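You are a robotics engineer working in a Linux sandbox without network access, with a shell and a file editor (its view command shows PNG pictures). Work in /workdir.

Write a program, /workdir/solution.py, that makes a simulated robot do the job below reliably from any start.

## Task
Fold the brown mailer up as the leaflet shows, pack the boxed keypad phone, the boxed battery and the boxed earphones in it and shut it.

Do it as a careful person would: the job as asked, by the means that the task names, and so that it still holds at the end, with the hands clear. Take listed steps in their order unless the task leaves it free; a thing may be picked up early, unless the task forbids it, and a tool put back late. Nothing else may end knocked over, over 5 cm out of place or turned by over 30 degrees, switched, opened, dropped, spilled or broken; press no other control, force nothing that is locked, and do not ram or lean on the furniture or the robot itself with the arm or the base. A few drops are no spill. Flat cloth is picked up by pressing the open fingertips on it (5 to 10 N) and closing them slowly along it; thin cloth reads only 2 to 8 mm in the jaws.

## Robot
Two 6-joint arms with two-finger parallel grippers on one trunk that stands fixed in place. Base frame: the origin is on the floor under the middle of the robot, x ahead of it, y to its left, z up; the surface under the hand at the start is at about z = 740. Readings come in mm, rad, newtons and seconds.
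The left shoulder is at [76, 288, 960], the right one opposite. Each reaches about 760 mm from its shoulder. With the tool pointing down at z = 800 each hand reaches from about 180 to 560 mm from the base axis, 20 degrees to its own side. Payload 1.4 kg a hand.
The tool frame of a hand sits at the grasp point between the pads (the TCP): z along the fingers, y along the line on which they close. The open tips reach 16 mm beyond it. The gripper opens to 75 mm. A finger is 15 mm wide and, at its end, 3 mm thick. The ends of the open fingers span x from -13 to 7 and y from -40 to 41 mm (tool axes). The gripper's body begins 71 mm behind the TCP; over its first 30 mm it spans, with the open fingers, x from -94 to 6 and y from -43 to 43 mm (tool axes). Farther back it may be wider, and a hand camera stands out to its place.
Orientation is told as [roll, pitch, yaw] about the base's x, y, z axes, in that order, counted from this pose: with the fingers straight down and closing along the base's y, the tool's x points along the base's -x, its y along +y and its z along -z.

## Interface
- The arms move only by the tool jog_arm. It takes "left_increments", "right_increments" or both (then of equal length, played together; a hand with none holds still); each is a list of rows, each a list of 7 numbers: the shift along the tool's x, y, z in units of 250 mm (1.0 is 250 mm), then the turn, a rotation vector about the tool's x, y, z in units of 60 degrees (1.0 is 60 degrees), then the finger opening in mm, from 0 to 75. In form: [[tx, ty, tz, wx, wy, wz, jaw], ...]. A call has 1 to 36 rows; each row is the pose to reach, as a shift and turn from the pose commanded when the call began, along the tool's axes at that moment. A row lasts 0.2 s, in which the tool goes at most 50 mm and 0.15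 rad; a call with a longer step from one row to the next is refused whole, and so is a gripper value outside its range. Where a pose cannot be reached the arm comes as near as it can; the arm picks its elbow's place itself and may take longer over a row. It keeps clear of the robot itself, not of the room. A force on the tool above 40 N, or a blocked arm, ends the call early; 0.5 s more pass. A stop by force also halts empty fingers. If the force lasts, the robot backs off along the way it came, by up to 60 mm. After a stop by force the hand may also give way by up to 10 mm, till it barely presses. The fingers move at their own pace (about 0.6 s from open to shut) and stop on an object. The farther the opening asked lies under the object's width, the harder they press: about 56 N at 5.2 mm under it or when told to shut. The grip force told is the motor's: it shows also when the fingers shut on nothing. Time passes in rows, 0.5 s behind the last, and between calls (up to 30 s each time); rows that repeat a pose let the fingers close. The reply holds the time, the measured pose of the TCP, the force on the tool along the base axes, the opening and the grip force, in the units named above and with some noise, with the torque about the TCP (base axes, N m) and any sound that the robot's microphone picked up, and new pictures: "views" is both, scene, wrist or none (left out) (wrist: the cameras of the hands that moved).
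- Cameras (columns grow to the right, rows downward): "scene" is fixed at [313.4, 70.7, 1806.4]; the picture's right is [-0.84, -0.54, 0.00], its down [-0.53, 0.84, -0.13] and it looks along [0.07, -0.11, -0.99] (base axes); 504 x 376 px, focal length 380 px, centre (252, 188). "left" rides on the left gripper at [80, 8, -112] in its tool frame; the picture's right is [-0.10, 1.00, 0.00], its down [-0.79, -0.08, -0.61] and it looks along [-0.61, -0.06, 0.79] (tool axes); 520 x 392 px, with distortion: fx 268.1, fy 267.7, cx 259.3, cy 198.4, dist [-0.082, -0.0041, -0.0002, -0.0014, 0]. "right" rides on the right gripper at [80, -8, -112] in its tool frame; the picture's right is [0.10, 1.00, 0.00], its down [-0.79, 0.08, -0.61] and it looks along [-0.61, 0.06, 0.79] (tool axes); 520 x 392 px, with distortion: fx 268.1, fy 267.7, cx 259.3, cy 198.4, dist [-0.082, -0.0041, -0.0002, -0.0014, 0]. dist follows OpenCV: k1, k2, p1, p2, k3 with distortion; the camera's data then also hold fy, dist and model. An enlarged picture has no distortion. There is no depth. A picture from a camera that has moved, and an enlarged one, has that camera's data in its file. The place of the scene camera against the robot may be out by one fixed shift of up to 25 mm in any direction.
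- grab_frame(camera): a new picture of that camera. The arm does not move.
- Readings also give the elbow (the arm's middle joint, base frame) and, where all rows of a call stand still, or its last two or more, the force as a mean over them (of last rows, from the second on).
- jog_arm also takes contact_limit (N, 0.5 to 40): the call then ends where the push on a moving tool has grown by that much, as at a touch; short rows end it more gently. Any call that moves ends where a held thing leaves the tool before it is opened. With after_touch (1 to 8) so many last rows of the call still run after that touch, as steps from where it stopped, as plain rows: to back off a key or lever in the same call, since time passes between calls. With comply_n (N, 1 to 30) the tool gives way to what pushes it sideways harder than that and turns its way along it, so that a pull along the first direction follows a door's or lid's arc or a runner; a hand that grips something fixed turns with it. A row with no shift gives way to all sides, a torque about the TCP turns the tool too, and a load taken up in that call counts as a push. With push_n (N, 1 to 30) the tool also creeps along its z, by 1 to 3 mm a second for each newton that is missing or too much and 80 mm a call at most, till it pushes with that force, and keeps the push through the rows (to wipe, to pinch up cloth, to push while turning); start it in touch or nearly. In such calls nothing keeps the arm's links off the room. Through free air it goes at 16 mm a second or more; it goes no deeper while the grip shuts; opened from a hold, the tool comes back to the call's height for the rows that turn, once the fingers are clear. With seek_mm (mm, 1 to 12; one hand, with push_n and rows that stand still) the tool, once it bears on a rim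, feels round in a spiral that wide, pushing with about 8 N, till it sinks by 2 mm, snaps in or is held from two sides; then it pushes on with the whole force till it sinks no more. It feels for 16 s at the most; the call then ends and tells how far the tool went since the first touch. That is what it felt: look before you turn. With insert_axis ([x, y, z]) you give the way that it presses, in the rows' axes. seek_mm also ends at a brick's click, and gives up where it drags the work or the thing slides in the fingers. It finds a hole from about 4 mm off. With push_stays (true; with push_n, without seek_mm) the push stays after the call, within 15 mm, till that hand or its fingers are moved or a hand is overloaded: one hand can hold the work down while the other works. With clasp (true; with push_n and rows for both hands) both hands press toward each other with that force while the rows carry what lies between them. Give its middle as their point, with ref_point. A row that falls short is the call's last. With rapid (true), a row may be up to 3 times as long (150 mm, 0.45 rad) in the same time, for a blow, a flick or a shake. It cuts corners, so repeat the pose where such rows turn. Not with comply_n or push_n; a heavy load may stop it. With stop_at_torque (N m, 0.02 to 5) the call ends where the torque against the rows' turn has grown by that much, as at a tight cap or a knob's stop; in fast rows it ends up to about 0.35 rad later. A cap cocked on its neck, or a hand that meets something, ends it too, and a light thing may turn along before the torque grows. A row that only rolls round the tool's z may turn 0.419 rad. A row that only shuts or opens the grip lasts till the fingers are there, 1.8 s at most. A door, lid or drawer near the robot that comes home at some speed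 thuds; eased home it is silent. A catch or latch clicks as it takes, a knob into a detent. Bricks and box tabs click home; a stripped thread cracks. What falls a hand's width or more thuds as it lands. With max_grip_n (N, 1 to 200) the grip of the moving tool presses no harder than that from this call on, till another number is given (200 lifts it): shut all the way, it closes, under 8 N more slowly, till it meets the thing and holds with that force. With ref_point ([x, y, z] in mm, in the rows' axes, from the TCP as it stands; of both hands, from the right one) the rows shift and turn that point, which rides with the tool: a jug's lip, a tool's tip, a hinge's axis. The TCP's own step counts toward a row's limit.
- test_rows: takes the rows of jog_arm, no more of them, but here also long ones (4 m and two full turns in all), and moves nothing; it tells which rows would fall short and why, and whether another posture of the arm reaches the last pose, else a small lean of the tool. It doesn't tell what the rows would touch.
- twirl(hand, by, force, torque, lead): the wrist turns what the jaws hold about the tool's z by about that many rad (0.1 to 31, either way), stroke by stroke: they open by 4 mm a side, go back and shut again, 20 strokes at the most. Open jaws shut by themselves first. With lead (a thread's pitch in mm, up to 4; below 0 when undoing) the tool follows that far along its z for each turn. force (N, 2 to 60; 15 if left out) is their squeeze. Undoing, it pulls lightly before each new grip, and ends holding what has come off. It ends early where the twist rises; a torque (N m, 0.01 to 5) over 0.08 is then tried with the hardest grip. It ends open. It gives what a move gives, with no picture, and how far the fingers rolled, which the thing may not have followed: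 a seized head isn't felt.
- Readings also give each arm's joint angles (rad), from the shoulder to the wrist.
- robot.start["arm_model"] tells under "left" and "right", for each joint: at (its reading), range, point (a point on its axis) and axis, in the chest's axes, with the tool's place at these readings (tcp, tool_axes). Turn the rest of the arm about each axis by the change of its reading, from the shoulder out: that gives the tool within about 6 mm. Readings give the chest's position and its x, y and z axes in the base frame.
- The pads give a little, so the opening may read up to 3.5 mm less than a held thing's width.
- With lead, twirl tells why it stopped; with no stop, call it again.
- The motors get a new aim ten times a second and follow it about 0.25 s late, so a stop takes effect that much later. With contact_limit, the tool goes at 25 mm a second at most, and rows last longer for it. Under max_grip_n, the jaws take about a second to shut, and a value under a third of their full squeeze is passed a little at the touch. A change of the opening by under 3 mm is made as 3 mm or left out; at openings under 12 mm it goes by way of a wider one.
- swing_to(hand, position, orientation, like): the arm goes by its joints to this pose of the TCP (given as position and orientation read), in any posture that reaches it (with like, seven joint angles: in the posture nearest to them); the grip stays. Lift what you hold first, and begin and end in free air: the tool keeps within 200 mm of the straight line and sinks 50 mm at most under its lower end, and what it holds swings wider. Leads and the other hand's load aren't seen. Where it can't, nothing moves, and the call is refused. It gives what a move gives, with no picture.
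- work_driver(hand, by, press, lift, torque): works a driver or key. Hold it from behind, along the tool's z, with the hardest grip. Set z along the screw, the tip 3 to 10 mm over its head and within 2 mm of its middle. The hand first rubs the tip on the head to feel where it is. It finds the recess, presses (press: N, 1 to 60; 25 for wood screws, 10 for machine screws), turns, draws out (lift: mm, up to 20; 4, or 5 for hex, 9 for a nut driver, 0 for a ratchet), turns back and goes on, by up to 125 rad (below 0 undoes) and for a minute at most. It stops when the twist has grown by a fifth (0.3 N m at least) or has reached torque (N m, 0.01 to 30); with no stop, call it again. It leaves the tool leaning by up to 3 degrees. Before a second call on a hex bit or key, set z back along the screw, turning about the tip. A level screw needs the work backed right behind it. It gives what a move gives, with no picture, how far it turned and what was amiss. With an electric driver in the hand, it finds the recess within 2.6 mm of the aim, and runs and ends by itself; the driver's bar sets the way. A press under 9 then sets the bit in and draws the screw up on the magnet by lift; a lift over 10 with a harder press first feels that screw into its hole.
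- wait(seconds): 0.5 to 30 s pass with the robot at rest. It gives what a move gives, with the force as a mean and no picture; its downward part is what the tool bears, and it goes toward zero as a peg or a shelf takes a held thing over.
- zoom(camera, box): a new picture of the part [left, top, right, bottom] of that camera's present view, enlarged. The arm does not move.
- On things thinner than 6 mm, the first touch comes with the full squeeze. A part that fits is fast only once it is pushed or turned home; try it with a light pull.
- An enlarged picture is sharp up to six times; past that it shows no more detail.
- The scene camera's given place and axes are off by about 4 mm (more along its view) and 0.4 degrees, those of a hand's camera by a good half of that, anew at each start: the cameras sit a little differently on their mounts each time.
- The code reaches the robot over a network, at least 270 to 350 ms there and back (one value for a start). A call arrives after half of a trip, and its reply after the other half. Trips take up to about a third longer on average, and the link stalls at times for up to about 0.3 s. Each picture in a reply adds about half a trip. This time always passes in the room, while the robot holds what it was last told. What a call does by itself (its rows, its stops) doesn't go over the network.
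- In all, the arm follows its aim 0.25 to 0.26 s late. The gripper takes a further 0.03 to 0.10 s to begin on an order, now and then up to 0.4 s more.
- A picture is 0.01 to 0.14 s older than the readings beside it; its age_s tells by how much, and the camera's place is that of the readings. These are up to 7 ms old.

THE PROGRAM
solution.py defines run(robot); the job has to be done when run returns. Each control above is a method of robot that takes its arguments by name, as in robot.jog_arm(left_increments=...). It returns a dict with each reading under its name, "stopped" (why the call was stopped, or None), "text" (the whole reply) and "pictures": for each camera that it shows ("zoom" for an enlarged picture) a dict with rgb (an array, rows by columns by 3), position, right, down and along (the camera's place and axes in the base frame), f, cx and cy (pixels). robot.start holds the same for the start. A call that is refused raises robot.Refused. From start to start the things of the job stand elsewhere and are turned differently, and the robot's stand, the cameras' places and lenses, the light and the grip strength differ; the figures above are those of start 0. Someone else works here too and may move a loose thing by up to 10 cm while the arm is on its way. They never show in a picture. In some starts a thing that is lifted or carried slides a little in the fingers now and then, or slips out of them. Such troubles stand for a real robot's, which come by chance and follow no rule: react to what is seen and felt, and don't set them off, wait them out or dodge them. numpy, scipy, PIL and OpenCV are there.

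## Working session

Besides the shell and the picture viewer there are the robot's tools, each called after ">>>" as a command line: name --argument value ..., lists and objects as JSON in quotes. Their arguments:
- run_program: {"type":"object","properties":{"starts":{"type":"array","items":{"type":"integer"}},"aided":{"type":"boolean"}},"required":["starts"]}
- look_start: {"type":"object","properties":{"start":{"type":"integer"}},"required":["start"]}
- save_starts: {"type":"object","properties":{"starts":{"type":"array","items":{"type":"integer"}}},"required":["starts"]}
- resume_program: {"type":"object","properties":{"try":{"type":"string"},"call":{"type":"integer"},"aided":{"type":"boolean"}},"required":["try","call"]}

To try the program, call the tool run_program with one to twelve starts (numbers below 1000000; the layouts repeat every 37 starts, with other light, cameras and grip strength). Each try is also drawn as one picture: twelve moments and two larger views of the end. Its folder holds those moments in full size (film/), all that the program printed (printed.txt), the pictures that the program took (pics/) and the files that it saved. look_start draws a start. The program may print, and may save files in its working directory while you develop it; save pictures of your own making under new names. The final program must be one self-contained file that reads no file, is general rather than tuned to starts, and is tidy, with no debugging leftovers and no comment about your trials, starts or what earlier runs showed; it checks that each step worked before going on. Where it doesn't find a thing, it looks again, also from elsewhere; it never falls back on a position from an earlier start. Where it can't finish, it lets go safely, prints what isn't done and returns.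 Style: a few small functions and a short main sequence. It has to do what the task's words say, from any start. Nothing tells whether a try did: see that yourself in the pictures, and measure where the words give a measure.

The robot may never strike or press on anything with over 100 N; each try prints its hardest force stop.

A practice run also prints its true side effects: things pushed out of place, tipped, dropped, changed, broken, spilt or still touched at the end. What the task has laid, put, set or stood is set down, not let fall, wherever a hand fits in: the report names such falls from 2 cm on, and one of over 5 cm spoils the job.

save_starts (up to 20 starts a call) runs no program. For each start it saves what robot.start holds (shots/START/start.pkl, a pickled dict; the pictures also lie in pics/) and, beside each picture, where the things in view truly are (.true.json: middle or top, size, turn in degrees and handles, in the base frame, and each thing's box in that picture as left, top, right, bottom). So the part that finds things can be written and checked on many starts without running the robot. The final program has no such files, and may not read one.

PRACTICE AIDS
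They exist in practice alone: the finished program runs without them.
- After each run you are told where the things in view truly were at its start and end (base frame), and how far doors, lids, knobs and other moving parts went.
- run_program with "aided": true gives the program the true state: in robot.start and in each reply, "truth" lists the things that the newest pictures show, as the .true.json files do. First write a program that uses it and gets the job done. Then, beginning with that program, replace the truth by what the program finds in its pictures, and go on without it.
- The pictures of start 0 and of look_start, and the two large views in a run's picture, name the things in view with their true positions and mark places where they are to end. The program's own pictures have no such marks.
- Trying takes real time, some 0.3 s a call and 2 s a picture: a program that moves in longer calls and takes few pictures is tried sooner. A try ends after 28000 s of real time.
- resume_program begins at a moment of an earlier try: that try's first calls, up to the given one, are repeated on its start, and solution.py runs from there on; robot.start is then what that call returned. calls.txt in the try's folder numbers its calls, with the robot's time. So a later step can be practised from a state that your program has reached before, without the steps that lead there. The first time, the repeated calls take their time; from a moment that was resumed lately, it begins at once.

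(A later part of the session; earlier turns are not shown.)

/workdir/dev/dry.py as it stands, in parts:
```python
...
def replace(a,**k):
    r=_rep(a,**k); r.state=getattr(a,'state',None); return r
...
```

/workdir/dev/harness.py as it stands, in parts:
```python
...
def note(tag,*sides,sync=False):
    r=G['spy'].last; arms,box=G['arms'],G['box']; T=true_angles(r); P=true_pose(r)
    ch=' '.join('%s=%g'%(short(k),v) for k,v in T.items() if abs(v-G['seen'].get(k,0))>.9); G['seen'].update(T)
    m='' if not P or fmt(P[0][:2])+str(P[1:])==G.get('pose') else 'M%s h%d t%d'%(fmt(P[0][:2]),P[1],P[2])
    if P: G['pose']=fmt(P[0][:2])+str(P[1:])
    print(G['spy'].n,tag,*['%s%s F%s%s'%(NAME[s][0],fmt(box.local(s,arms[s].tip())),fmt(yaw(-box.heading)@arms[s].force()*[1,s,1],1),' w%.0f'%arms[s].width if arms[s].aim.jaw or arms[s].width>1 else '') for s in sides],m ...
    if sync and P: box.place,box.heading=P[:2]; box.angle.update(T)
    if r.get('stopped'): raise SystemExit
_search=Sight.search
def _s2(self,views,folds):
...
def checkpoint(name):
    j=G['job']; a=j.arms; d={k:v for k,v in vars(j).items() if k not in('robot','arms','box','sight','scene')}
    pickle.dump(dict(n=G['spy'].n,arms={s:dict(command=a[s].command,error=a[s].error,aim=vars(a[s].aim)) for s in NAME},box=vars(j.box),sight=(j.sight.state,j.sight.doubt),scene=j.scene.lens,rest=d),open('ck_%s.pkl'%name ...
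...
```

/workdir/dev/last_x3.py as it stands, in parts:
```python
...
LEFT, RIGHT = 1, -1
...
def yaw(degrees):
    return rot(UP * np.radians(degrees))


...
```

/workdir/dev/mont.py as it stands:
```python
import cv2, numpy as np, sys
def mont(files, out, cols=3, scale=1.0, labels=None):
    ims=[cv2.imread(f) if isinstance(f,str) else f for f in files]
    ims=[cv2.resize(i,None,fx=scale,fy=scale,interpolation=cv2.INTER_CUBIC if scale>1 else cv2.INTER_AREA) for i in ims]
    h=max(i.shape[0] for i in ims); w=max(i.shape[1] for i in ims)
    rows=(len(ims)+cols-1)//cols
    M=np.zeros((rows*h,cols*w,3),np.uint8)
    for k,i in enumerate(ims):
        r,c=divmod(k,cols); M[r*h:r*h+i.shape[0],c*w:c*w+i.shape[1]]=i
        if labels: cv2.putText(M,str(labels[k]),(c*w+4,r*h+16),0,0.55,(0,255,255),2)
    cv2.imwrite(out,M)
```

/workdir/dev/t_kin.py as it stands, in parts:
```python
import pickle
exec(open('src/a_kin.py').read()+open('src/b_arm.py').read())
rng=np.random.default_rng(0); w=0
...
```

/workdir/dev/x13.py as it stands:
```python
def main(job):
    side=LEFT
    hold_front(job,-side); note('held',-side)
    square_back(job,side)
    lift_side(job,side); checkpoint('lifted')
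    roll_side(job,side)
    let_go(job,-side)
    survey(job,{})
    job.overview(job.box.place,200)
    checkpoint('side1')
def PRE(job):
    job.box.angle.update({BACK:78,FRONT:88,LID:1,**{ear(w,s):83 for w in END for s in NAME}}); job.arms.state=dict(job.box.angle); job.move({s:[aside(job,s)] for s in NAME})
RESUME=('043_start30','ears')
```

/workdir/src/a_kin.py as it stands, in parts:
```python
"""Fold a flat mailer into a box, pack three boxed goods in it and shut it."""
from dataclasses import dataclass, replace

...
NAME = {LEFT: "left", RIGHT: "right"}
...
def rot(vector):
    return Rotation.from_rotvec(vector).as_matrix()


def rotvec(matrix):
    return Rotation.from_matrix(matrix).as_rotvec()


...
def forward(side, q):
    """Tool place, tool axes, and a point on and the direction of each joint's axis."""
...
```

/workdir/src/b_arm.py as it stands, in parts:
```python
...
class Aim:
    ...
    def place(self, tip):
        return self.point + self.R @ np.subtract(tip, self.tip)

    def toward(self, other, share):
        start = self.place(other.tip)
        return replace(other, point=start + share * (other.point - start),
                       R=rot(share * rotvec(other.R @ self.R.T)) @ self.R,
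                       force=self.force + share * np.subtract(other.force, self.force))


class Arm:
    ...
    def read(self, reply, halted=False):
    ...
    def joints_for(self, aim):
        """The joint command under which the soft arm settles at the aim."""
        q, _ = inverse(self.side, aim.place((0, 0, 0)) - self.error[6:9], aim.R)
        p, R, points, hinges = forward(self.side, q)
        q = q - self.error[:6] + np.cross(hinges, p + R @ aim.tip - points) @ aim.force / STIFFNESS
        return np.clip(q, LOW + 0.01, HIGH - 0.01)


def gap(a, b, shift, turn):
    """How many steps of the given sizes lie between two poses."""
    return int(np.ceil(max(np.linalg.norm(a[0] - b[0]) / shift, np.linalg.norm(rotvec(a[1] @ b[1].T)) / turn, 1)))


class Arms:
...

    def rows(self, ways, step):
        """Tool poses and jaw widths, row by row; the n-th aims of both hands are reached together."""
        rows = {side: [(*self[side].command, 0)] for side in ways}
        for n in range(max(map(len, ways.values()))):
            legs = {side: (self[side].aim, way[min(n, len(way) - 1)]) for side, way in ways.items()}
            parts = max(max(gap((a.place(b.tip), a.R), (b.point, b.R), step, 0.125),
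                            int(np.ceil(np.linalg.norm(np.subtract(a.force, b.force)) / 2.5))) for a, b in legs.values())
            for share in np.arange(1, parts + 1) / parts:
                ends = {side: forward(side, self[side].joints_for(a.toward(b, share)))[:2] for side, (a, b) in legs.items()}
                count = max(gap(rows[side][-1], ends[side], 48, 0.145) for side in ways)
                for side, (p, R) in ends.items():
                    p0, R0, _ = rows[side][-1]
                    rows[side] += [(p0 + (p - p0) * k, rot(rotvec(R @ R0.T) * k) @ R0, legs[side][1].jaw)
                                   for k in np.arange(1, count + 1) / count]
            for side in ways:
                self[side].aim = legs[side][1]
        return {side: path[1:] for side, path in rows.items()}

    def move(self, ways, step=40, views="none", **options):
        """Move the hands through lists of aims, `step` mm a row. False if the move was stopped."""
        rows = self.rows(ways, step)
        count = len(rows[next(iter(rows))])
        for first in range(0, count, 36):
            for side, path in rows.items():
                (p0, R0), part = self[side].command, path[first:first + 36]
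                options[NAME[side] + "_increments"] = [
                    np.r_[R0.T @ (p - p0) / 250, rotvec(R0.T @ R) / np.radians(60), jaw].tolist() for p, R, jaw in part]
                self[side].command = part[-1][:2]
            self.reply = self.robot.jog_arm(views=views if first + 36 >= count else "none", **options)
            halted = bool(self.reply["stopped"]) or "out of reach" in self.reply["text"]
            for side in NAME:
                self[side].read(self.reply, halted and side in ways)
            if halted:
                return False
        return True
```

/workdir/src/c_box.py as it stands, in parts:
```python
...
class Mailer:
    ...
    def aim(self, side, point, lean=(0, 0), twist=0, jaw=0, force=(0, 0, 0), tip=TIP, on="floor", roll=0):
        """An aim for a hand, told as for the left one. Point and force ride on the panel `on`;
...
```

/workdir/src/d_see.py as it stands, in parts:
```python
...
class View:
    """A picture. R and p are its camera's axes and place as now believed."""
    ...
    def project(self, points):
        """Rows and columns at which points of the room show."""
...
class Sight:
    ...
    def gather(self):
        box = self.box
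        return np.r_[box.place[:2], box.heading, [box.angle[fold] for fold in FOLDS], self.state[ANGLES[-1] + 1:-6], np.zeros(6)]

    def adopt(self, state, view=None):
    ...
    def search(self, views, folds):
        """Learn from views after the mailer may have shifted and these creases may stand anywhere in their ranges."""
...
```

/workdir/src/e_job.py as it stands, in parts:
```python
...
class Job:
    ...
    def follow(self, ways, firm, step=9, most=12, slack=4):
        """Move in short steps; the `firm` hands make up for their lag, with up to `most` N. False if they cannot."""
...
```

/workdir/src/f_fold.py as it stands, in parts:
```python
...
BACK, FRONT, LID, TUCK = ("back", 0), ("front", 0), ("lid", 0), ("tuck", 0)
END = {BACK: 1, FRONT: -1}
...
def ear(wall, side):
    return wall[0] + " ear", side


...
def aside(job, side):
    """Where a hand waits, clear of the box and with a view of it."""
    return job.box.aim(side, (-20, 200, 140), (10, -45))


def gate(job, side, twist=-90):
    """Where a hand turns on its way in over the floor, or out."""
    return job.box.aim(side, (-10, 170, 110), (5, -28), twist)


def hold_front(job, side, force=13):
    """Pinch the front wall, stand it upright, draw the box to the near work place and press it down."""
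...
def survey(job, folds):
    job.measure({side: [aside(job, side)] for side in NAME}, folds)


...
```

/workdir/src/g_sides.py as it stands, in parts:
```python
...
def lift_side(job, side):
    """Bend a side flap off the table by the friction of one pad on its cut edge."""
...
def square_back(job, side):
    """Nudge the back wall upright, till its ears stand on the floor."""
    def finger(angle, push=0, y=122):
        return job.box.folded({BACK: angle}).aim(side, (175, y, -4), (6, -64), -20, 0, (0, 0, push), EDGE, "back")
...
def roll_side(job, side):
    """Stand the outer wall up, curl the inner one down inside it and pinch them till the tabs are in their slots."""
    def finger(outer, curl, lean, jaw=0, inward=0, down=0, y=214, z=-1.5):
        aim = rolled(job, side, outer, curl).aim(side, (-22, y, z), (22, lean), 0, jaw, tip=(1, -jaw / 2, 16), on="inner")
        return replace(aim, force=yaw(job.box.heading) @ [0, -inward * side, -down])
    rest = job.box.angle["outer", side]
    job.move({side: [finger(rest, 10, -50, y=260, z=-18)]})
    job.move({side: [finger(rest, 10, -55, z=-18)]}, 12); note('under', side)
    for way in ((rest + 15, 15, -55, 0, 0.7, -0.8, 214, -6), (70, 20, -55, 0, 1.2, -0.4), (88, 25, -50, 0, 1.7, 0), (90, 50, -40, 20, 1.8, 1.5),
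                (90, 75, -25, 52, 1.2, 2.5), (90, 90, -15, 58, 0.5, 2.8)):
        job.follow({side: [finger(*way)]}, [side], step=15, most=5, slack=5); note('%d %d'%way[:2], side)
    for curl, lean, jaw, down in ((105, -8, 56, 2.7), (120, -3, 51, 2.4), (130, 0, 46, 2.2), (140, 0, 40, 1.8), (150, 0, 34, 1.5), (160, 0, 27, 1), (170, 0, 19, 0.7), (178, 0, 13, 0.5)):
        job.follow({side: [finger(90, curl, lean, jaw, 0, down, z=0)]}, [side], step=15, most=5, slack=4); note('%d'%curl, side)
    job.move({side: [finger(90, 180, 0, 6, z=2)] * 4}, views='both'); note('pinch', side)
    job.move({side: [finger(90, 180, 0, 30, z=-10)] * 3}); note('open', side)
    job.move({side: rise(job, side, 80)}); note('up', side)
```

View /workdir/runs/044_start30/film.png

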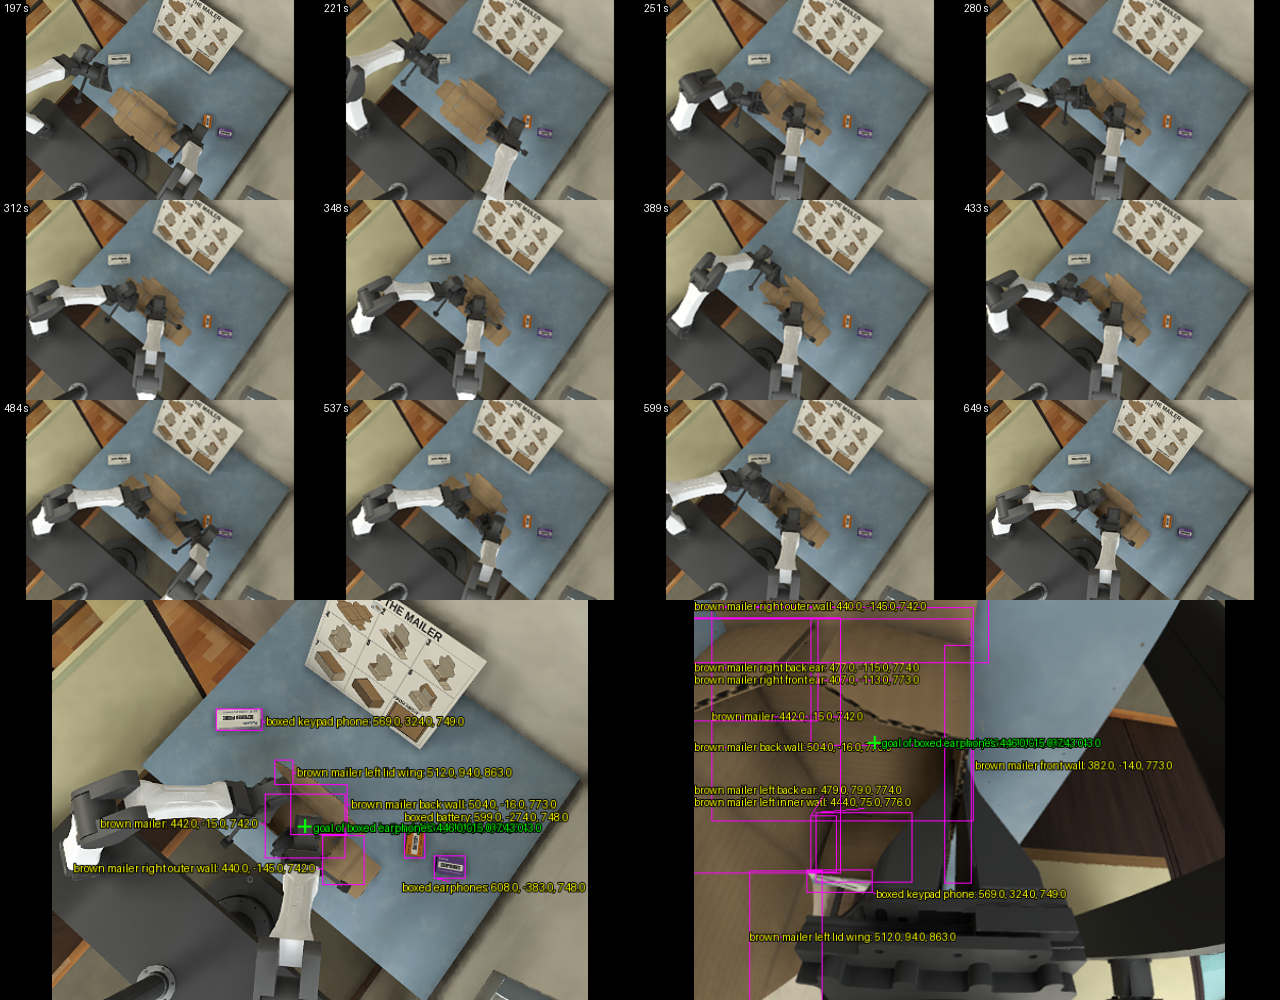

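```bash
cd /workdir && python - <<'EOF'
s=open('src/b_arm.py').read()
a=s.index('    def rows(self'); 
s=s[:a]+'''    def rows(self, ways, step):
        """Tool pose, jaw width and number of the aim ahead, row by row; the hands reach their n-th aims together."""
        rows = {side: [(*self[side].command, 0, 0)] for side in ways}
        for n in range(max(map(len, ways.values()))):
            legs = {side: (self[side].aim, way[min(n, len(way) - 1)]) for side, way in ways.items()}
            parts = max(max(gap((a.place(b.tip), a.R), (b.point, b.R), step, 0.125),
                            int(np.ceil(np.linalg.norm(np.subtract(a.force, b.force)) / 2.5))) for a, b in legs.values())
            for share in np.arange(1, parts + 1) / parts:
                ends = {side: forward(side, self[side].joints_for(a.toward(b, share)))[:2] for side, (a, b) in legs.items()}
                count = max(gap(rows[side][-1], ends[side], 48, 0.145) for side in ways)
                for side, (p, R) in ends.items():
                    p0, R0, _, _ = rows[side][-1]
                    rows[side] += [(p0 + (p - p0) * k, rot(rotvec(R @ R0.T) * k) @ R0, legs[side][1].jaw, n)
                                   for k in np.arange(1, count + 1) / count]
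            for side in ways:
                self[side].aim = legs[side][1]
        return {side: path[1:] for side, path in rows.items()}

    def move(self, ways, step=40, views="none", carrying=False):
        """Move the hands through lists of aims, `step` mm a row. False if the move was stopped.
        Card that yields between the fingers is no reason to stop, unless something is being carried."""
        rows = self.rows(ways, step)
        lead = next(iter(rows.values()))
        for first in range(0, len(lead), 36):
            increments = {}
            for side, path in rows.items():
                (p0, R0), part = self[side].command, path[first:first + 36]
                increments[NAME[side] + "_increments"] = [
                    np.r_[R0.T @ (p - p0) / 250, rotvec(R0.T @ R) / np.radians(60), jaw].tolist() for p, R, jaw, _ in part]
                self[side].command = part[-1][:2]
            self.reply = self.robot.jog_arm(views=views if first + 36 >= len(lead) else "none", **increments)
            halted = bool(self.reply["stopped"]) or "out of reach" in self.reply["text"]
            for side in NAME:
                self[side].read(self.reply, halted and side in ways)
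            yielded = re.search(r"row (\\d+).*left the tool", self.reply["stopped"] or "")
            if yielded and not carrying:
                n = lead[min(first + int(yielded[1]), len(lead)) - 1][3]
                return self.move({side: way[min(n, len(way) - 1):] for side, way in ways.items()}, step, views)
            if halted:
                return False
        return True
'''
open('src/b_arm.py','w').write(s)
s=open('src/a_kin.py').read()
s=s.replace("from dataclasses import","import re\nfrom dataclasses import")
open('src/a_kin.py','w').write(s)
s=open('dev/harness.py').read()
s=s.replace("    if r.get('stopped'): raise SystemExit\n","")
open('dev/harness.py','w').write(s)
s=open('src/g_sides.py').read()
a=s.index("    for curl, lean, jaw, down in")
s=s[:a]+'''    for curl, lean, jaw, down in ((105, -8, 56, 2.7), (120, -3, 51, 2.4), (130, 0, 46, 2.2), (140, 0, 40, 1.8), (150, 0, 34, 1.5), (160, 0, 27, 1)):
        job.follow({side: [finger(90, curl, lean, jaw, 0, down, z=0)]}, [side], step=15, most=5, slack=4); note('%d'%curl, side)
    def pinch(jaw, down=0, z=20):
        return job.box.aim(side, (-21, 101 - max(jaw, 10) / 2, z), (22, 0), 0, jaw, (0, 0, -down))
    job.move({side: [pinch(20, 0.5)] * 2 + [pinch(13, 0.5)] * 3}); note('13', side)
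    job.move({side: [pinch(7, 0.5)] * 4}); note('7', side)
    job.move({side: [pinch(0, 0.5)] * 4}); note('0', side); checkpoint('pinched')
    for down in (4, 8, 12):
        job.move({side: [pinch(0, down)] * 2}); note('down', side)
    job.move({side: [pinch(0)] * 2 + [pinch(20)] * 4}); note('open', side)
    job.move({side: [pinch(20, z=90)]}); note('up', side)
'''
open('src/g_sides.py','w').write(s)
s=open('dev/x13.py').read()
s=s.replace("""    hold_front(job,-side); note('held',-side)
    square_back(job,side)
    lift_side(job,side); checkpoint('lifted')
""","").replace("('043_start30','ears')","('044_start30','lifted')")
open('dev/x13.py','w').write(s)
EOF
./mk x13
```

```text
(no output)
```

>>> resume_program --try "044_start30" --call 310 --aided true

```text
start 30: the program ran to its end; ended at 665 s after 38 calls; force stops 0; side effects: none; picture: runs/045_start30/film.png
truly, at the start (base frame, mm): brown mailer middle [409.0, -78.0, 741.0], turned -84.0 degrees; boxed keypad phone middle [569.0, 327.0, 749.0], turned 131.0 degrees; brown mailer inside top [413.0, -78.0, 743.0], turned -84.0 degrees; boxed battery middle [599.0, -274.0, 748.0], turned 30.0 degrees; boxed earphones middle [608.0, -383.0, 748.0], turned -61.0 degrees; brown mailer left front ear middle [308.0, 34.0, 741.0], turned to -0.0 degrees (shut 90.0, open 0.0); brown mailer left outer wall middle [396.0, 51.0, 741.0], turned to -0.0 degrees (shut 90.0, open 0.0); brown mailer left wall top middle [393.0, 86.0, 741.0], turned to 0.0 degrees (shut 90.0, open 0.0); brown mailer left inner wall middle [390.0, 120.0, 741.0], turned to 0.0 degrees (shut 90.0, open 0.0); brown mailer front wall middle [319.0, -87.0, 741.0], turned to 0.0 degrees (shut 90.0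, open 0.0); brown mailer left back ear middle [486.0, 51.0, 741.0], turned to 0.0 degrees (shut 90.0, open 0.0); brown mailer back wall middle [499.0, -70.0, 741.0], turned to -0.0 degrees (shut 90.0, open 0.0); brown mailer right front ear middle [332.0, -208.0, 741.0], turned to -0.0 degrees (shut 90.0, open 0.0); brown mailer right outer wall middle [421.0, -208.0, 741.0], turned to -0.0 degrees (shut 90.0, open 0.0); brown mailer left lid wing middle [577.0, 49.0, 741.0], turned to 0.0 degrees (shut 90.0, open 0.0); brown mailer right inner wall middle [428.0, -277.0, 741.0], turned to 0.0 degrees (shut 90.0, open 0.0)
truly, at the end (base frame, mm): brown mailer middle [450.0, -9.0, 741.0], turned -90.0 degrees; boxed keypad phone middle [569.0, 324.0, 749.0], turned 132.0 degrees; brown mailer inside top [454.0, -9.0, 743.0], turned -90.0 degrees; boxed battery middle [599.0, -274.0, 748.0], turned 30.0 degrees; boxed earphones middle [608.0, -383.0, 748.0], turned -61.0 degrees; brown mailer right lid wing middle [520.0, -120.0, 862.0], turned to 0.0 degrees (shut 90.0, open 0.0); brown mailer left lid wing middle [519.0, 101.0, 862.0], turned to 1.4 degrees (shut 90.0, open 0.0); brown mailer left wall top middle [450.0, 86.0, 806.0], turned to 69.5 degrees (shut 90.0, open 0.0); brown mailer left front ear middle [416.0, 86.0, 773.0], turned to 89.5 degrees (shut 90.0, open 0.0); brown mailer left outer wall middle [450.0, 89.0, 773.0], turned to 89.8 degrees (shut 90.0, open 0.0); brown mailer left inner wall middle [450.0, 82.0, 776.0], turned to 108.9 degrees (shut 90.0, open 0.0); brown mailer right inner wall middle [451.0, -209.0, 742.0], turned to -0.2 degrees (shut 90.0, open 0.0); brown mailer right front ear middle [416.0, -108.0, 773.0], turned to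 81.3 degrees (shut 90.0, open 0.0); brown mailer right wall top middle [451.0, -174.0, 742.0], turned to 0.3 degrees (shut 90.0, open 0.0); brown mailer left back ear middle [486.0, 86.0, 774.0], turned to 89.5 degrees (shut 90.0, open 0.0); brown mailer right back ear middle [487.0, -109.0, 774.0], turned to 80.1 degrees (shut 90.0, open 0.0)
truly, parts that move: brown mailer left front ear turns from 90 (shut) to 0 (open) degrees: -0 at the start, -0 to 90 on the way, 89.5 at the end; brown mailer left outer wall turns from 90 (shut) to 0 (open) degrees: -0 at the start, -0 to 90.4 on the way, 89.8 at the end; brown mailer left wall top turns from 90 (shut) to 0 (open) degrees: 0 at the start, 0 to 91.8 on the way, 69.5 at the end; brown mailer left inner wall turns from 90 (shut) to 0 (open) degrees: 0 at the start, 0 to 110.5 on the way, 108.9 at the end; brown mailer front wall turns from 90 (shut) to 0 (open) degrees: 0 at the start, 0 to 90.2 on the way, 86.3 at the end; brown mailer left back ear turns from 90 (shut) to 0 (open) degrees: 0 at the start, 0 to 90.1 on the way, 89.5 at the end; brown mailer back wall turns from 90 (shut) to 0 (open) degrees: -0 at the start, -0 to 92.3 on the way, 84.7 at the end; brown mailer right front ear turns from 90 (shut) to 0 (open) degrees: -0 at the start, -0 to 81.6 on the way, 81.3 at the end
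312 under l(-21 211 43) F(0.2 -0.9 -0.2) M(441 -15) h-1 t0 iL=1 feR=81.5 fro=88.4 beR=80.2 oL=25.6 feL=81.5 bac=83.8 beL=80.7
316 40 15 l(-23 181 83) F(0.2 -0.8 0.0)  iL=2.2 rL=2.6 oL=42.2 feL=84.1 wL=1.4
321 70 20 l(-23 123 112) F(-0.0 -1.0 0.1)  iL=4 rL=4.9 oL=72.6 feL=87.9 beL=85.8 bac=81.8
324 88 25 l(-22 83 115) F(0.1 -1.3 -0.8)  iL=6.3 rL=7.5 feL=90 oL=90.4 beL=90
326 90 50 l(-23 58 106) F(0.6 -1.3 -3.0) w20  iL=13.7 rL=30.4 lid=1.3
328 90 75 l(-21 48 87) F(1.2 -1.2 -5.3) w52  iL=12 rL=55.1
329 90 90 l(-20 44 70) F(0.3 0.5 -3.4) w58  rL=65.1 iL=24.5
330 105 l(-20 47 57) F(-0.1 1.1 -3.3) w55  rL=69.9 iL=37.8
331 120 l(-21 53 43) F(0.4 0.5 -3.6) w51  rL=77.6 iL=49.5
332 130 l(-22 55 36) F(0.1 0.7 -2.9) w46  rL=84.6
333 140 l(-21 59 32) F(0.3 0.5 -3.0) w40  iL=52.1 oL=88.3 rL=89.7
335 150 l(-21 66 25) F(0.2 0.9 -2.8) w34  iL=61.4 rL=91.3
336 160 l(-21 72 23) F(0.5 0.9 -2.8) w28  iL=67.5
  STOP 337 stopped in row 5 (left hand): the held thing left the tool; the commanded pose is now the measured o
338 13 l(-21 93 21) F(0.3 0.3 -0.9) w13 M(444 -13) h0 t0 iL=107.3 rL=69.6 fro=87.3
339 7 l(-21 93 20) F(0.3 0.3 -0.7) w8  iL=110.5
340 0 l(-21 93 20) F(0.3 0.3 -0.7) w8  
== checkpoint pinched 340 t=646
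341 down l(-22 93 19) F(-0.1 0.4 -3.5) w8  
342 down l(-22 93 19) F(-0.1 0.5 -7.2) w8  
343 down l(-23 93 18) F(-0.2 0.5 -10.8) w8  
344 open l(-21 92 21) F(0.3 0.0 -0.7) w20 M(444 -13) h-1 t0 iL=109
345 up l(-22 92 88) F(0.1 0.2 0.7) w20  
347  see 177 (438.4 -1.3) 0.3 /(450 -9) 0 
== checkpoint side1 348 t=0
```

```bash
cd /workdir && python - <<'EOF'
import pickle
L=pickle.load(open('runs/045_start30/log.pkl','rb'))
for r in L[-13:]:
    T={t['name'].replace('brown mailer ',''):t.get('now') for t in r.get('truth') or []}
    print(r['n'],r.get('time'),r.get('left_grip_width'),r.get('left_grip_force'),[T.get(k) for k in('left outer wall','left wall top','left inner wall','back wall')],[l for l in r['text'].split('\n') if 'click' in l or 'sound' in l or 'hear' in l])
print([t for t in L[-2]['truth'] if 'left' in t['name'] and 'wall' in t['name']])
EOF
ls runs/045_start30/pics; python - <<'EOF'
import sys,glob; sys.path.insert(0,'/workdir/dev')
from mont import mont
f=sorted(glob.glob('/workdir/runs/045_start30/pics/*.png')); print(f); mont(f[-3:],'/workdir/dev/a.png',2,1.3)
EOF
```

```text
336 639.2 27.6 0.0 [89.0, 91.8, 67.5, 84.5] []
337 641.5 12.9 0.0 [89.7, 69.7, 107.3, 84.7] []
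338 642.5 13.0 0.3 [89.7, 69.6, 107.3, 84.7] []
339 644.2 8.5 34.7 [90.0, 69.5, 110.5, 84.7] []
340 645.9 8.5 35.5 [90.0, 69.5, 110.5, 84.7] []
341 647.4 8.5 34.7 [90.0, 69.7, 110.4, 84.7] []
342 648.9 8.5 35.0 [90.0, 69.7, 110.4, 84.7] []
343 650.5 8.5 35.2 [90.0, 69.7, 110.3, 84.7] []
344 653.5 19.6 0.1 [89.8, 69.5, 109.0, 84.7] []
345 654.8 19.6 0.0 [89.8, 69.5, 109.0, 84.7] []
346 659.6 19.6 0.0 [89.8, 69.5, 108.9, None] []
347 663.6 0.0 41.5 [89.8, 69.5, 108.9, None] []
348 None None None [89.8, 69.5, 108.9, None] []
[{'name': 'brown mailer left wall top', 'centre': [450.0, 86.0, 806.0], 'moves': 'turns', 'axis': [1.0, 0.0, 0.0], 'pivot': [450.0, 89.0, 805.0], 'now': 69.5, 'shut_open': [90.0, 0.0]}, {'name': 'brown mailer left outer wall', 'centre': [450.0, 89.0, 773.0], 'moves': 'turns', 'axis': [1.0, 0.0, 0.0], 'pivot': [450.0, 89.0, 741.0], 'now': 89.8, 'shut_open': [90.0, 0.0]}, {'name': 'brown mailer left inner wall', 'centre': [450.0, 82.0, 776.0], 'handles': [[450.0, 81.0, 753.0]], 'moves': 'turns', 'axis': [1.0, 0.0, 0.0], 'pivot': [450.0, 83.0, 807.0], 'now': 108.9, 'shut_open': [90.0, 0.0]}]
364_left.json
364_left.png
403_left.json
403_left.png
403_right.json
403_right.png
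404_zoom.json
404_zoom.png
['/workdir/runs/045_start30/pics/364_left.png', '/workdir/runs/045_start30/pics/403_left.png', '/workdir/runs/045_start30/pics/403_right.png', '/workdir/runs/045_start30/pics/404_zoom.png']
```

View /workdir/dev/a.png

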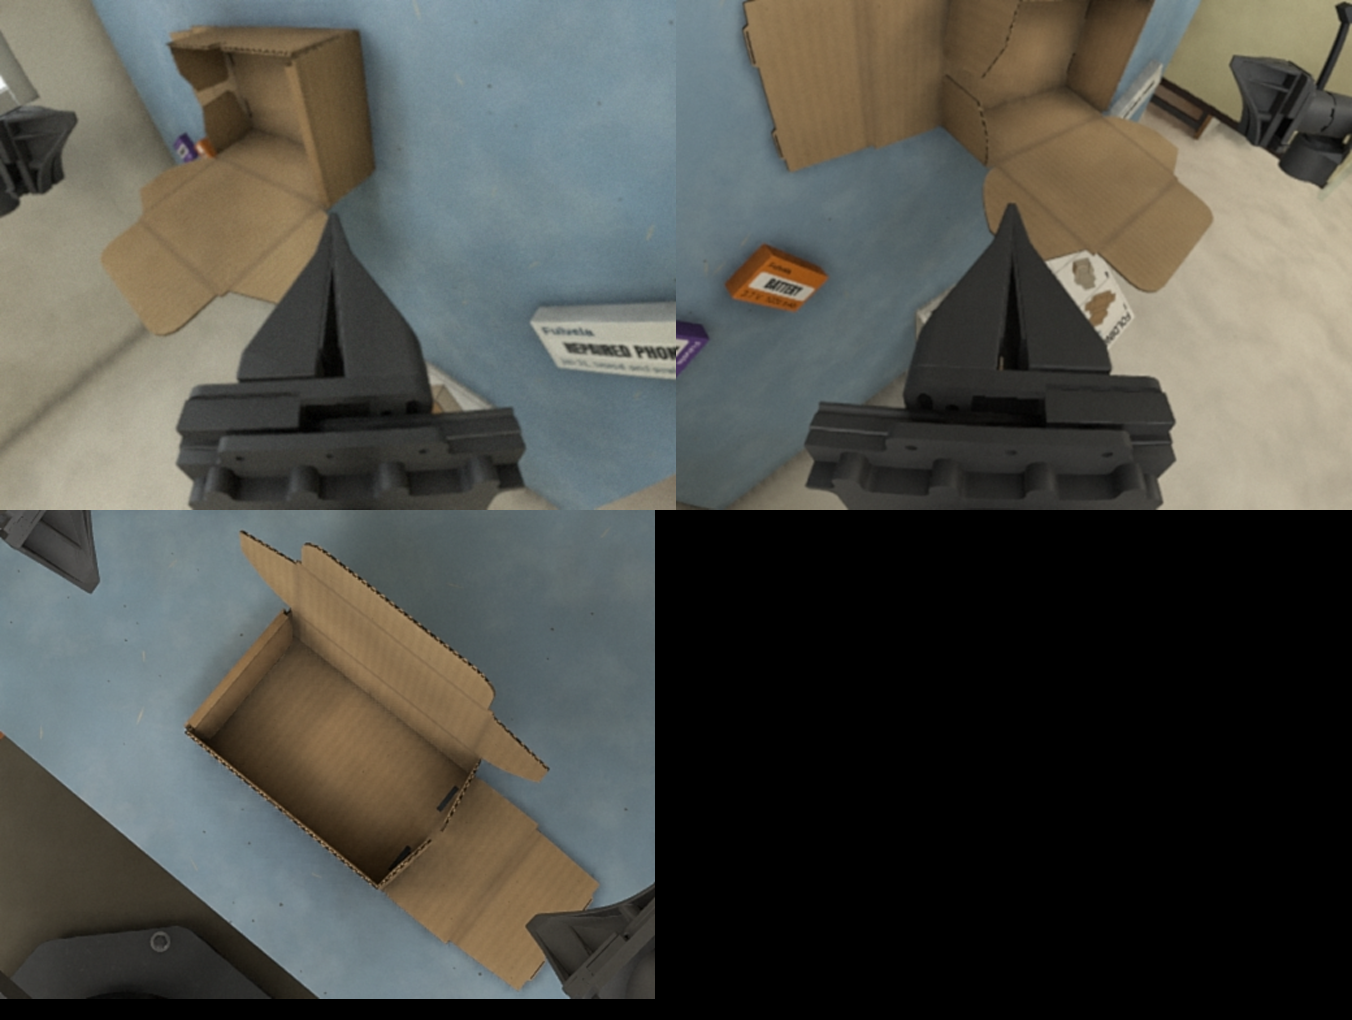

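```bash
cd /workdir && cat > dev/x14.py <<'EOF'
def main(job):
    side=LEFT; job.box.angle.update({('outer',1):90,('rim',1):70,('inner',1):109,BACK:85,FRONT:86})
    survey(job,{})
    def f(z,force=0): return job.box.aim(side,(-10,94,z),(12,-8),-90,0,(0,0,-force))
    job.move({side:[gate(job,side),f(95)]})
    job.move({side:[f(75),f(69,1)]},10); note('on',side)
    for F in (4,8,12,16,20,25):
        job.move({side:[f(68,F)]*2}); note('%d'%F,side)
    job.move({side:[f(69),f(95),gate(job,side)]}); note('off',side)
    survey(job,{})
def PRE(job):
    job.box.angle.update({BACK:85,FRONT:88,LID:1,**{ear(w,s):83 for w in END for s in NAME}}); job.arms.state=dict(job.box.angle); job.move({s:[aside(job,s)] for s in NAME})
RESUME=('045_start30','side1')
EOF
./dry x14 at=438,-1,0; ./mk x14
```

```text
rows 57 aims 22
```

>>> resume_program --try "045_start30" --call 348 --aided true

```text
start 30: the program ran to its end; ended at 690 s after 11 calls; force stops 0; side effects: none; picture: runs/046_start30/film.png
truly, at the start (base frame, mm): brown mailer middle [409.0, -78.0, 741.0], turned -84.0 degrees; boxed keypad phone middle [569.0, 327.0, 749.0], turned 131.0 degrees; brown mailer inside top [413.0, -78.0, 743.0], turned -84.0 degrees; boxed battery middle [599.0, -274.0, 748.0], turned 30.0 degrees; boxed earphones middle [608.0, -383.0, 748.0], turned -61.0 degrees; brown mailer left front ear middle [308.0, 34.0, 741.0], turned to -0.0 degrees (shut 90.0, open 0.0); brown mailer left outer wall middle [396.0, 51.0, 741.0], turned to -0.0 degrees (shut 90.0, open 0.0); brown mailer left wall top middle [393.0, 86.0, 741.0], turned to 0.0 degrees (shut 90.0, open 0.0); brown mailer left inner wall middle [390.0, 120.0, 741.0], turned to 0.0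 degrees (shut 90.0, open 0.0); brown mailer front wall middle [319.0, -87.0, 741.0], turned to 0.0 degrees (shut 90.0, open 0.0); brown mailer left back ear middle [486.0, 51.0, 741.0], turned to 0.0 degrees (shut 90.0, open 0.0); brown mailer back wall middle [499.0, -70.0, 741.0], turned to -0.0 degrees (shut 90.0, open 0.0); brown mailer right front ear middle [332.0, -208.0, 741.0], turned to -0.0 degrees (shut 90.0, open 0.0); brown mailer right outer wall middle [421.0, -208.0, 741.0], turned to -0.0 degrees (shut 90.0, open 0.0); brown mailer left lid wing middle [577.0, 49.0, 741.0], turned to 0.0 degrees (shut 90.0, open 0.0); brown mailer right inner wall middle [428.0, -277.0, 741.0], turned to 0.0 degrees (shut 90.0, open 0.0)
truly, at the end (base frame, mm): brown mailer middle [450.0, -9.0, 741.0], turned -90.0 degrees; boxed keypad phone middle [569.0, 324.0, 749.0], turned 132.0 degrees; brown mailer inside top [454.0, -9.0, 743.0], turned -90.0 degrees; boxed battery middle [599.0, -274.0, 748.0], turned 30.0 degrees; boxed earphones middle [608.0, -383.0, 748.0], turned -61.0 degrees; brown mailer right lid wing middle [520.0, -120.0, 862.0], turned to 0.0 degrees (shut 90.0, open 0.0); brown mailer left lid wing middle [520.0, 101.0, 862.0], turned to 1.3 degrees (shut 90.0, open 0.0); brown mailer left wall top middle [450.0, 86.0, 806.0], turned to 69.8 degrees (shut 90.0, open 0.0); brown mailer left outer wall middle [450.0, 89.0, 773.0], turned to 89.8 degrees (shut 90.0, open 0.0); brown mailer left front ear middle [416.0, 86.0, 773.0], turned to 89.5 degrees (shut 90.0, open 0.0); brown mailer left inner wall middle [450.0, 82.0, 776.0], turned to 108.3 degrees (shut 90.0, open 0.0); brown mailer right inner wall middle [451.0, -209.0, 742.0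], turned to -0.2 degrees (shut 90.0, open 0.0); brown mailer left back ear middle [486.0, 86.0, 774.0], turned to 89.5 degrees (shut 90.0, open 0.0); brown mailer right front ear middle [416.0, -108.0, 773.0], turned to 81.3 degrees (shut 90.0, open 0.0); brown mailer right wall top middle [451.0, -174.0, 742.0], turned to 0.2 degrees (shut 90.0, open 0.0); brown mailer right back ear middle [487.0, -109.0, 774.0], turned to 80.1 degrees (shut 90.0, open 0.0)
truly, parts that move: brown mailer left front ear turns from 90 (shut) to 0 (open) degrees: -0 at the start, -0 to 90 on the way, 89.5 at the end; brown mailer left outer wall turns from 90 (shut) to 0 (open) degrees: -0 at the start, -0 to 90.4 on the way, 89.8 at the end; brown mailer left wall top turns from 90 (shut) to 0 (open) degrees: 0 at the start, 0 to 91.8 on the way, 69.8 at the end; brown mailer left inner wall turns from 90 (shut) to 0 (open) degrees: 0 at the start, 0 to 110.5 on the way, 108.3 at the end; brown mailer front wall turns from 90 (shut) to 0 (open) degrees: 0 at the start, 0 to 88.4 on the way, 86.3 at the end; brown mailer left back ear turns from 90 (shut) to 0 (open) degrees: 0 at the start, 0 to 90.1 on the way, 89.5 at the end; brown mailer back wall turns from 90 (shut) to 0 (open) degrees: -0 at the start, -0 to 84.7 on the way, 84.6 at the end; brown mailer right front ear turns from 90 (shut) to 0 (open) degrees: -0 at the start, -0 to 81.5 on the way, 81.3 at the end
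349  see 348 (437.0 -4.9) 0.7 /(450 -9) 0 
351 on l(-12 94 69) F(0.4 -0.1 -1.4) M(450 -9) h0 t0 rL=69.6 iL=108.8 oL=89.8 feL=89.5 beL=89.5 wL=1.4 fro=86.3 bac=84.6
352 4 l(-12 94 68) F(0.4 0.0 -4.3)  
353 8 l(-13 94 67) F(0.4 0.1 -7.9)  
354 12 l(-13 94 65) F(0.2 0.2 -11.2)  
355 16 l(-15 94 65) F(0.2 0.3 -15.1)  
356 20 l(-15 94 64) F(-0.1 0.4 -18.7)  
357 25 l(-18 95 61) F(-0.4 0.5 -23.1)  
358 off l(-9 170 106) F(-0.8 0.4 2.4)  feR=81.3 beR=80.1
359  see 349 (437.1 -6.1) 0.6 /(450 -9) 0
```

```bash
cd /workdir && cat > dev/x14.py <<'EOF'
def zoom(job,side,pt,half=45):
    v=View(job.robot.grab_frame(camera=NAME[side])['pictures'][NAME[side]],job.arms[side]); job.sight.adopt(job.sight.gather(),v)
    r,c=v.project(job.box.place+yaw(job.box.heading)@np.array(pt,float)[:,None].ravel()); print(r,c)
    job.robot.zoom(camera=NAME[side],box=[int(c-half*1.33),int(r-half),int(c+half*1.33),int(r+half)])
def main(job):
    job.box.angle.update({('outer',1):90,('rim',1):70,('inner',1):109,BACK:85,FRONT:86})
    job.move({RIGHT:[gate(job,RIGHT),job.box.aim(RIGHT,(-5,-10,70),(12,-5),-90)]*1})
    job.move({RIGHT:[job.box.aim(RIGHT,(-5,-10,45),(12,-5),-90)]*3})
    zoom(job,RIGHT,(0,-91,3),70)
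    job.move({RIGHT:[job.box.aim(RIGHT,(-10,40,90),(10,-35),-90)]*3})
    zoom(job,RIGHT,(0,91,3),60)
    job.move({RIGHT:[aside(job,RIGHT)]*3})
    zoom(job,RIGHT,(0,91,3),45)
def PRE(job):
    job.box.angle.update({BACK:85,FRONT:88,LID:1,**{ear(w,s):83 for w in END for s in NAME}}); job.arms.state=dict(job.box.angle); job.move({s:[aside(job,s)] for s in NAME})
    global zoom
    zoom=lambda *a:None
RESUME=('045_start30','side1')
EOF
./dry x14 at=438,-1,0; ./mk x14
```

```text
rows 50 aims 12
```

>>> resume_program --try "045_start30" --call 348 --aided true

```text
start 30: the program crashed; ended at 672 s after 4 calls; force stops 0; side effects: none; picture: runs/047_start30/film.png
truly, at the start (base frame, mm): brown mailer middle [409.0, -78.0, 741.0], turned -84.0 degrees; boxed keypad phone middle [569.0, 327.0, 749.0], turned 131.0 degrees; brown mailer inside top [413.0, -78.0, 743.0], turned -84.0 degrees; boxed battery middle [599.0, -274.0, 748.0], turned 30.0 degrees; boxed earphones middle [608.0, -383.0, 748.0], turned -61.0 degrees; brown mailer left front ear middle [308.0, 34.0, 741.0], turned to -0.0 degrees (shut 90.0, open 0.0); brown mailer left outer wall middle [396.0, 51.0, 741.0], turned to -0.0 degrees (shut 90.0, open 0.0); brown mailer left wall top middle [393.0, 86.0, 741.0], turned to 0.0 degrees (shut 90.0, open 0.0); brown mailer left inner wall middle [390.0, 120.0, 741.0], turned to 0.0 degrees (shut 90.0, open 0.0); brown mailer front wall middle [319.0, -87.0, 741.0], turned to 0.0 degrees (shut 90.0, open 0.0); brown mailer left back ear middle [486.0, 51.0, 741.0], turned to 0.0 degrees (shut 90.0, open 0.0); brown mailer back wall middle [499.0, -70.0, 741.0], turned to -0.0 degrees (shut 90.0, open 0.0); brown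 mailer right front ear middle [332.0, -208.0, 741.0], turned to -0.0 degrees (shut 90.0, open 0.0); brown mailer right outer wall middle [421.0, -208.0, 741.0], turned to -0.0 degrees (shut 90.0, open 0.0); brown mailer left lid wing middle [577.0, 49.0, 741.0], turned to 0.0 degrees (shut 90.0, open 0.0); brown mailer right inner wall middle [428.0, -277.0, 741.0], turned to 0.0 degrees (shut 90.0, open 0.0)
truly, at the end (base frame, mm): brown mailer middle [450.0, -9.0, 741.0], turned -90.0 degrees; boxed keypad phone middle [569.0, 324.0, 749.0], turned 132.0 degrees; brown mailer inside top [454.0, -9.0, 743.0], turned -90.0 degrees; boxed battery middle [599.0, -274.0, 748.0], turned 30.0 degrees; boxed earphones middle [608.0, -383.0, 748.0], turned -61.0 degrees; brown mailer lid middle [520.0, -9.0, 861.0], turned to 0.6 degrees (shut 90.0, open 0.0); brown mailer left wall top middle [450.0, 86.0, 806.0], turned to 69.5 degrees (shut 90.0, open 0.0); brown mailer back wall middle [512.0, -9.0, 773.0], turned to 84.6 degrees (shut 90.0, open 0.0); brown mailer left inner wall middle [450.0, 82.0, 776.0], turned to 108.9 degrees (shut 90.0, open 0.0); brown mailer left back ear middle [486.0, 86.0, 774.0], turned to 89.5 degrees (shut 90.0, open 0.0); brown mailer left outer wall middle [450.0, 89.0, 773.0], turned to 89.8 degrees (shut 90.0, open 0.0); brown mailer left lid wing middle [519.0, 101.0, 862.0], turned to 1.4 degrees (shut 90.0, open 0.0); brown mailer front wall middle [389.0, -10.0, 773.0], turned to 86.3 degrees (shut 90.0, open 0.0); brown mailer left front ear middle [416.0, 86.0, 773.0], turned to 89.5 degrees (shut 90.0, open 0.0); brown mailer tuck flap middle [527.0, -9.0, 946.0], turned to -0.0 degrees (shut 90.0, open 0.0); brown mailer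 right back ear middle [487.0, -109.0, 774.0], turned to 80.1 degrees (shut 90.0, open 0.0)
truly, parts that move: brown mailer left front ear turns from 90 (shut) to 0 (open) degrees: -0 at the start, -0 to 89.5 on the way, 89.5 at the end; brown mailer left outer wall turns from 90 (shut) to 0 (open) degrees: -0 at the start, -0 to 89.8 on the way, 89.8 at the end; brown mailer left wall top turns from 90 (shut) to 0 (open) degrees: 0 at the start, 0 to 69.5 on the way, 69.5 at the end; brown mailer left inner wall turns from 90 (shut) to 0 (open) degrees: 0 at the start, 0 to 108.9 on the way, 108.9 at the end; brown mailer front wall turns from 90 (shut) to 0 (open) degrees: 0 at the start, 0 to 86.3 on the way, 86.3 at the end; brown mailer left back ear turns from 90 (shut) to 0 (open) degrees: 0 at the start, 0 to 89.5 on the way, 89.5 at the end; brown mailer back wall turns from 90 (shut) to 0 (open) degrees: -0 at the start, -0 to 84.6 on the way, 84.6 at the end; brown mailer right front ear turns from 90 (shut) to 0 (open) degrees: -0 at the start, -0 to 81.3 on the way, 81.3 at the end
-89.33364297466065 360.8249904792617
Traceback (most recent call last):
  File "solution.py", line 1075, in run
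    try: main(job)
         ~~~~^^^^^
  File "solution.py", line 1062, in main
    zoom(job,RIGHT,(0,-91,3),70)
    ~~~~^^^^^^^^^^^^^^^^^^^^^^^^
  File "solution.py", line 1057, in zoom
    job.robot.zoom(camera=NAME[side],box=[int(c-half*1.33),int(r-half),int(c+half*1.33),int(r+half)])
    ~~~~~~~~~~~~~~^^^^^^^^^^^^^^^^^^^^^^^^^^^^^^^^^^^^^^^^^^^^^^^^^^^^^^^^^^^^^^^^^^^^^^^^^^^^^^^^^^^
  File "solution.py", line 1008, in call
    r=s.last=getattr(s._r,k)(**a); s.n+=1
             ~~~~~~~~~~~~~~~^^^^^
Refused: -159 is not a number from 0 to 392
```

```bash
cd /workdir && cat > dev/x14.py <<'EOF'
def zoom(job,side,pt,half=45):
    v=View(job.robot.grab_frame(camera=NAME[side])['pictures'][NAME[side]],job.arms[side]); job.sight.adopt(job.sight.gather(),v)
    r,c=v.project(job.box.place+yaw(job.box.heading)@np.array(pt,float)); print(r,c); r=np.clip(r,half,391-half); c=np.clip(c,half*1.33,519-half*1.33)
    job.robot.zoom(camera=NAME[side],box=[int(c-half*1.33),int(r-half),int(c+half*1.33),int(r+half)])
def main(job):
    job.box.angle.update({('outer',1):90,('rim',1):70,('inner',1):109,BACK:85,FRONT:86})
    job.move({RIGHT:[gate(job,RIGHT),job.box.aim(RIGHT,(-5,0,90),(12,-30),-90)]*1})
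    job.move({RIGHT:[job.box.aim(RIGHT,(-5,-35,50),(12,-38),-90)]*3})
    zoom(job,RIGHT,(0,91,3),55)
    job.move({RIGHT:[job.box.aim(RIGHT,(-5,0,90),(12,-30),-90),gate(job,RIGHT)]})
    job.move({LEFT:[gate(job,LEFT),job.box.aim(LEFT,(-5,0,90),(12,-30),-90)]*1})
    job.move({LEFT:[job.box.aim(LEFT,(-5,-35,50),(12,-38),-90)]*3})
    zoom(job,LEFT,(0,-91,3),55)
def PRE(job):
    job.box.angle.update({BACK:85,FRONT:88,LID:1,**{ear(w,s):83 for w in END for s in NAME}}); job.arms.state=dict(job.box.angle); job.move({s:[aside(job,s)] for s in NAME})
    global zoom
    zoom=lambda *a:None
RESUME=('045_start30','side1')
EOF
./dry x14 at=438,-1,0; ./mk x14
```

```text
rows 58 aims 13
```

>>> resume_program --try "045_start30" --call 348 --aided false

```text
start 30: the program ran to its end; ended at 682 s after 9 calls; force stops 0; side effects: none; picture: runs/048_start30/film.png
truly, at the start (base frame, mm): brown mailer middle [409.0, -78.0, 741.0], turned -84.0 degrees; boxed keypad phone middle [569.0, 327.0, 749.0], turned 131.0 degrees; brown mailer inside top [413.0, -78.0, 743.0], turned -84.0 degrees; boxed battery middle [599.0, -274.0, 748.0], turned 30.0 degrees; boxed earphones middle [608.0, -383.0, 748.0], turned -61.0 degrees; brown mailer left front ear middle [308.0, 34.0, 741.0], turned to -0.0 degrees (shut 90.0, open 0.0); brown mailer left outer wall middle [396.0, 51.0, 741.0], turned to -0.0 degrees (shut 90.0, open 0.0); brown mailer left wall top middle [393.0, 86.0, 741.0], turned to 0.0 degrees (shut 90.0, open 0.0); brown mailer left inner wall middle [390.0, 120.0, 741.0], turned to 0.0 degrees (shut 90.0, open 0.0); brown mailer front wall middle [319.0, -87.0, 741.0], turned to 0.0 degrees (shut 90.0, open 0.0); brown mailer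 left back ear middle [486.0, 51.0, 741.0], turned to 0.0 degrees (shut 90.0, open 0.0); brown mailer back wall middle [499.0, -70.0, 741.0], turned to -0.0 degrees (shut 90.0, open 0.0); brown mailer right front ear middle [332.0, -208.0, 741.0], turned to -0.0 degrees (shut 90.0, open 0.0); brown mailer right outer wall middle [421.0, -208.0, 741.0], turned to -0.0 degrees (shut 90.0, open 0.0); brown mailer left lid wing middle [577.0, 49.0, 741.0], turned to 0.0 degrees (shut 90.0, open 0.0); brown mailer right inner wall middle [428.0, -277.0, 741.0], turned to 0.0 degrees (shut 90.0, open 0.0)
truly, at the end (base frame, mm): brown mailer middle [450.0, -9.0, 741.0], turned -90.0 degrees; boxed keypad phone middle [569.0, 324.0, 749.0], turned 132.0 degrees; brown mailer inside top [454.0, -9.0, 743.0], turned -90.0 degrees; boxed battery middle [599.0, -274.0, 748.0], turned 30.0 degrees; boxed earphones middle [608.0, -383.0, 748.0], turned -61.0 degrees; brown mailer front wall middle [389.0, -10.0, 773.0], turned to 86.3 degrees (shut 90.0, open 0.0); brown mailer back wall middle [512.0, -9.0, 773.0], turned to 84.6 degrees (shut 90.0, open 0.0); brown mailer right lid wing middle [520.0, -120.0, 862.0], turned to 0.0 degrees (shut 90.0, open 0.0); brown mailer right front ear middle [416.0, -108.0, 773.0], turned to 81.3 degrees (shut 90.0, open 0.0); brown mailer lid middle [520.0, -9.0, 861.0], turned to 0.6 degrees (shut 90.0, open 0.0); brown mailer right back ear middle [487.0, -109.0, 774.0], turned to 80.1 degrees (shut 90.0, open 0.0); brown mailer left inner wall middle [450.0, 82.0, 776.0], turned to 108.9 degrees (shut 90.0, open 0.0); brown mailer left wall top middle [450.0, 86.0, 806.0], turned to 69.5 degrees (shut 90.0, open 0.0); brown mailer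 left outer wall middle [450.0, 89.0, 773.0], turned to 89.8 degrees (shut 90.0, open 0.0); brown mailer left front ear middle [416.0, 86.0, 773.0], turned to 89.5 degrees (shut 90.0, open 0.0); brown mailer left back ear middle [486.0, 86.0, 774.0], turned to 89.5 degrees (shut 90.0, open 0.0)
truly, parts that move: brown mailer left front ear turns from 90 (shut) to 0 (open) degrees: -0 at the start, -0 to 89.5 on the way, 89.5 at the end; brown mailer left outer wall turns from 90 (shut) to 0 (open) degrees: -0 at the start, -0 to 89.8 on the way, 89.8 at the end; brown mailer left wall top turns from 90 (shut) to 0 (open) degrees: 0 at the start, 0 to 69.5 on the way, 69.5 at the end; brown mailer left inner wall turns from 90 (shut) to 0 (open) degrees: 0 at the start, 0 to 108.9 on the way, 108.9 at the end; brown mailer front wall turns from 90 (shut) to 0 (open) degrees: 0 at the start, 0 to 86.3 on the way, 86.3 at the end; brown mailer left back ear turns from 90 (shut) to 0 (open) degrees: 0 at the start, 0 to 89.5 on the way, 89.5 at the end; brown mailer back wall turns from 90 (shut) to 0 (open) degrees: -0 at the start, -0 to 84.6 on the way, 84.6 at the end; brown mailer right front ear turns from 90 (shut) to 0 (open) degrees: -0 at the start, -0 to 81.3 on the way, 81.3 at the end
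87.1566110995892 326.6819126981891
137.57392310413084 246.55884078993958
```

```bash
cd /workdir && python - <<'EOF'
import sys,glob; sys.path.insert(0,'/workdir/dev')
from mont import mont
f=sorted(glob.glob('/workdir/runs/048_start30/pics/*.png')); print(f); mont(f[-4:],'/workdir/dev/a.png',2,1.1)
EOF
```

```text
['/workdir/runs/048_start30/pics/406_zoom.png', '/workdir/runs/048_start30/pics/409_right.png', '/workdir/runs/048_start30/pics/410_zoom.png', '/workdir/runs/048_start30/pics/414_left.png', '/workdir/runs/048_start30/pics/415_zoom.png']
```

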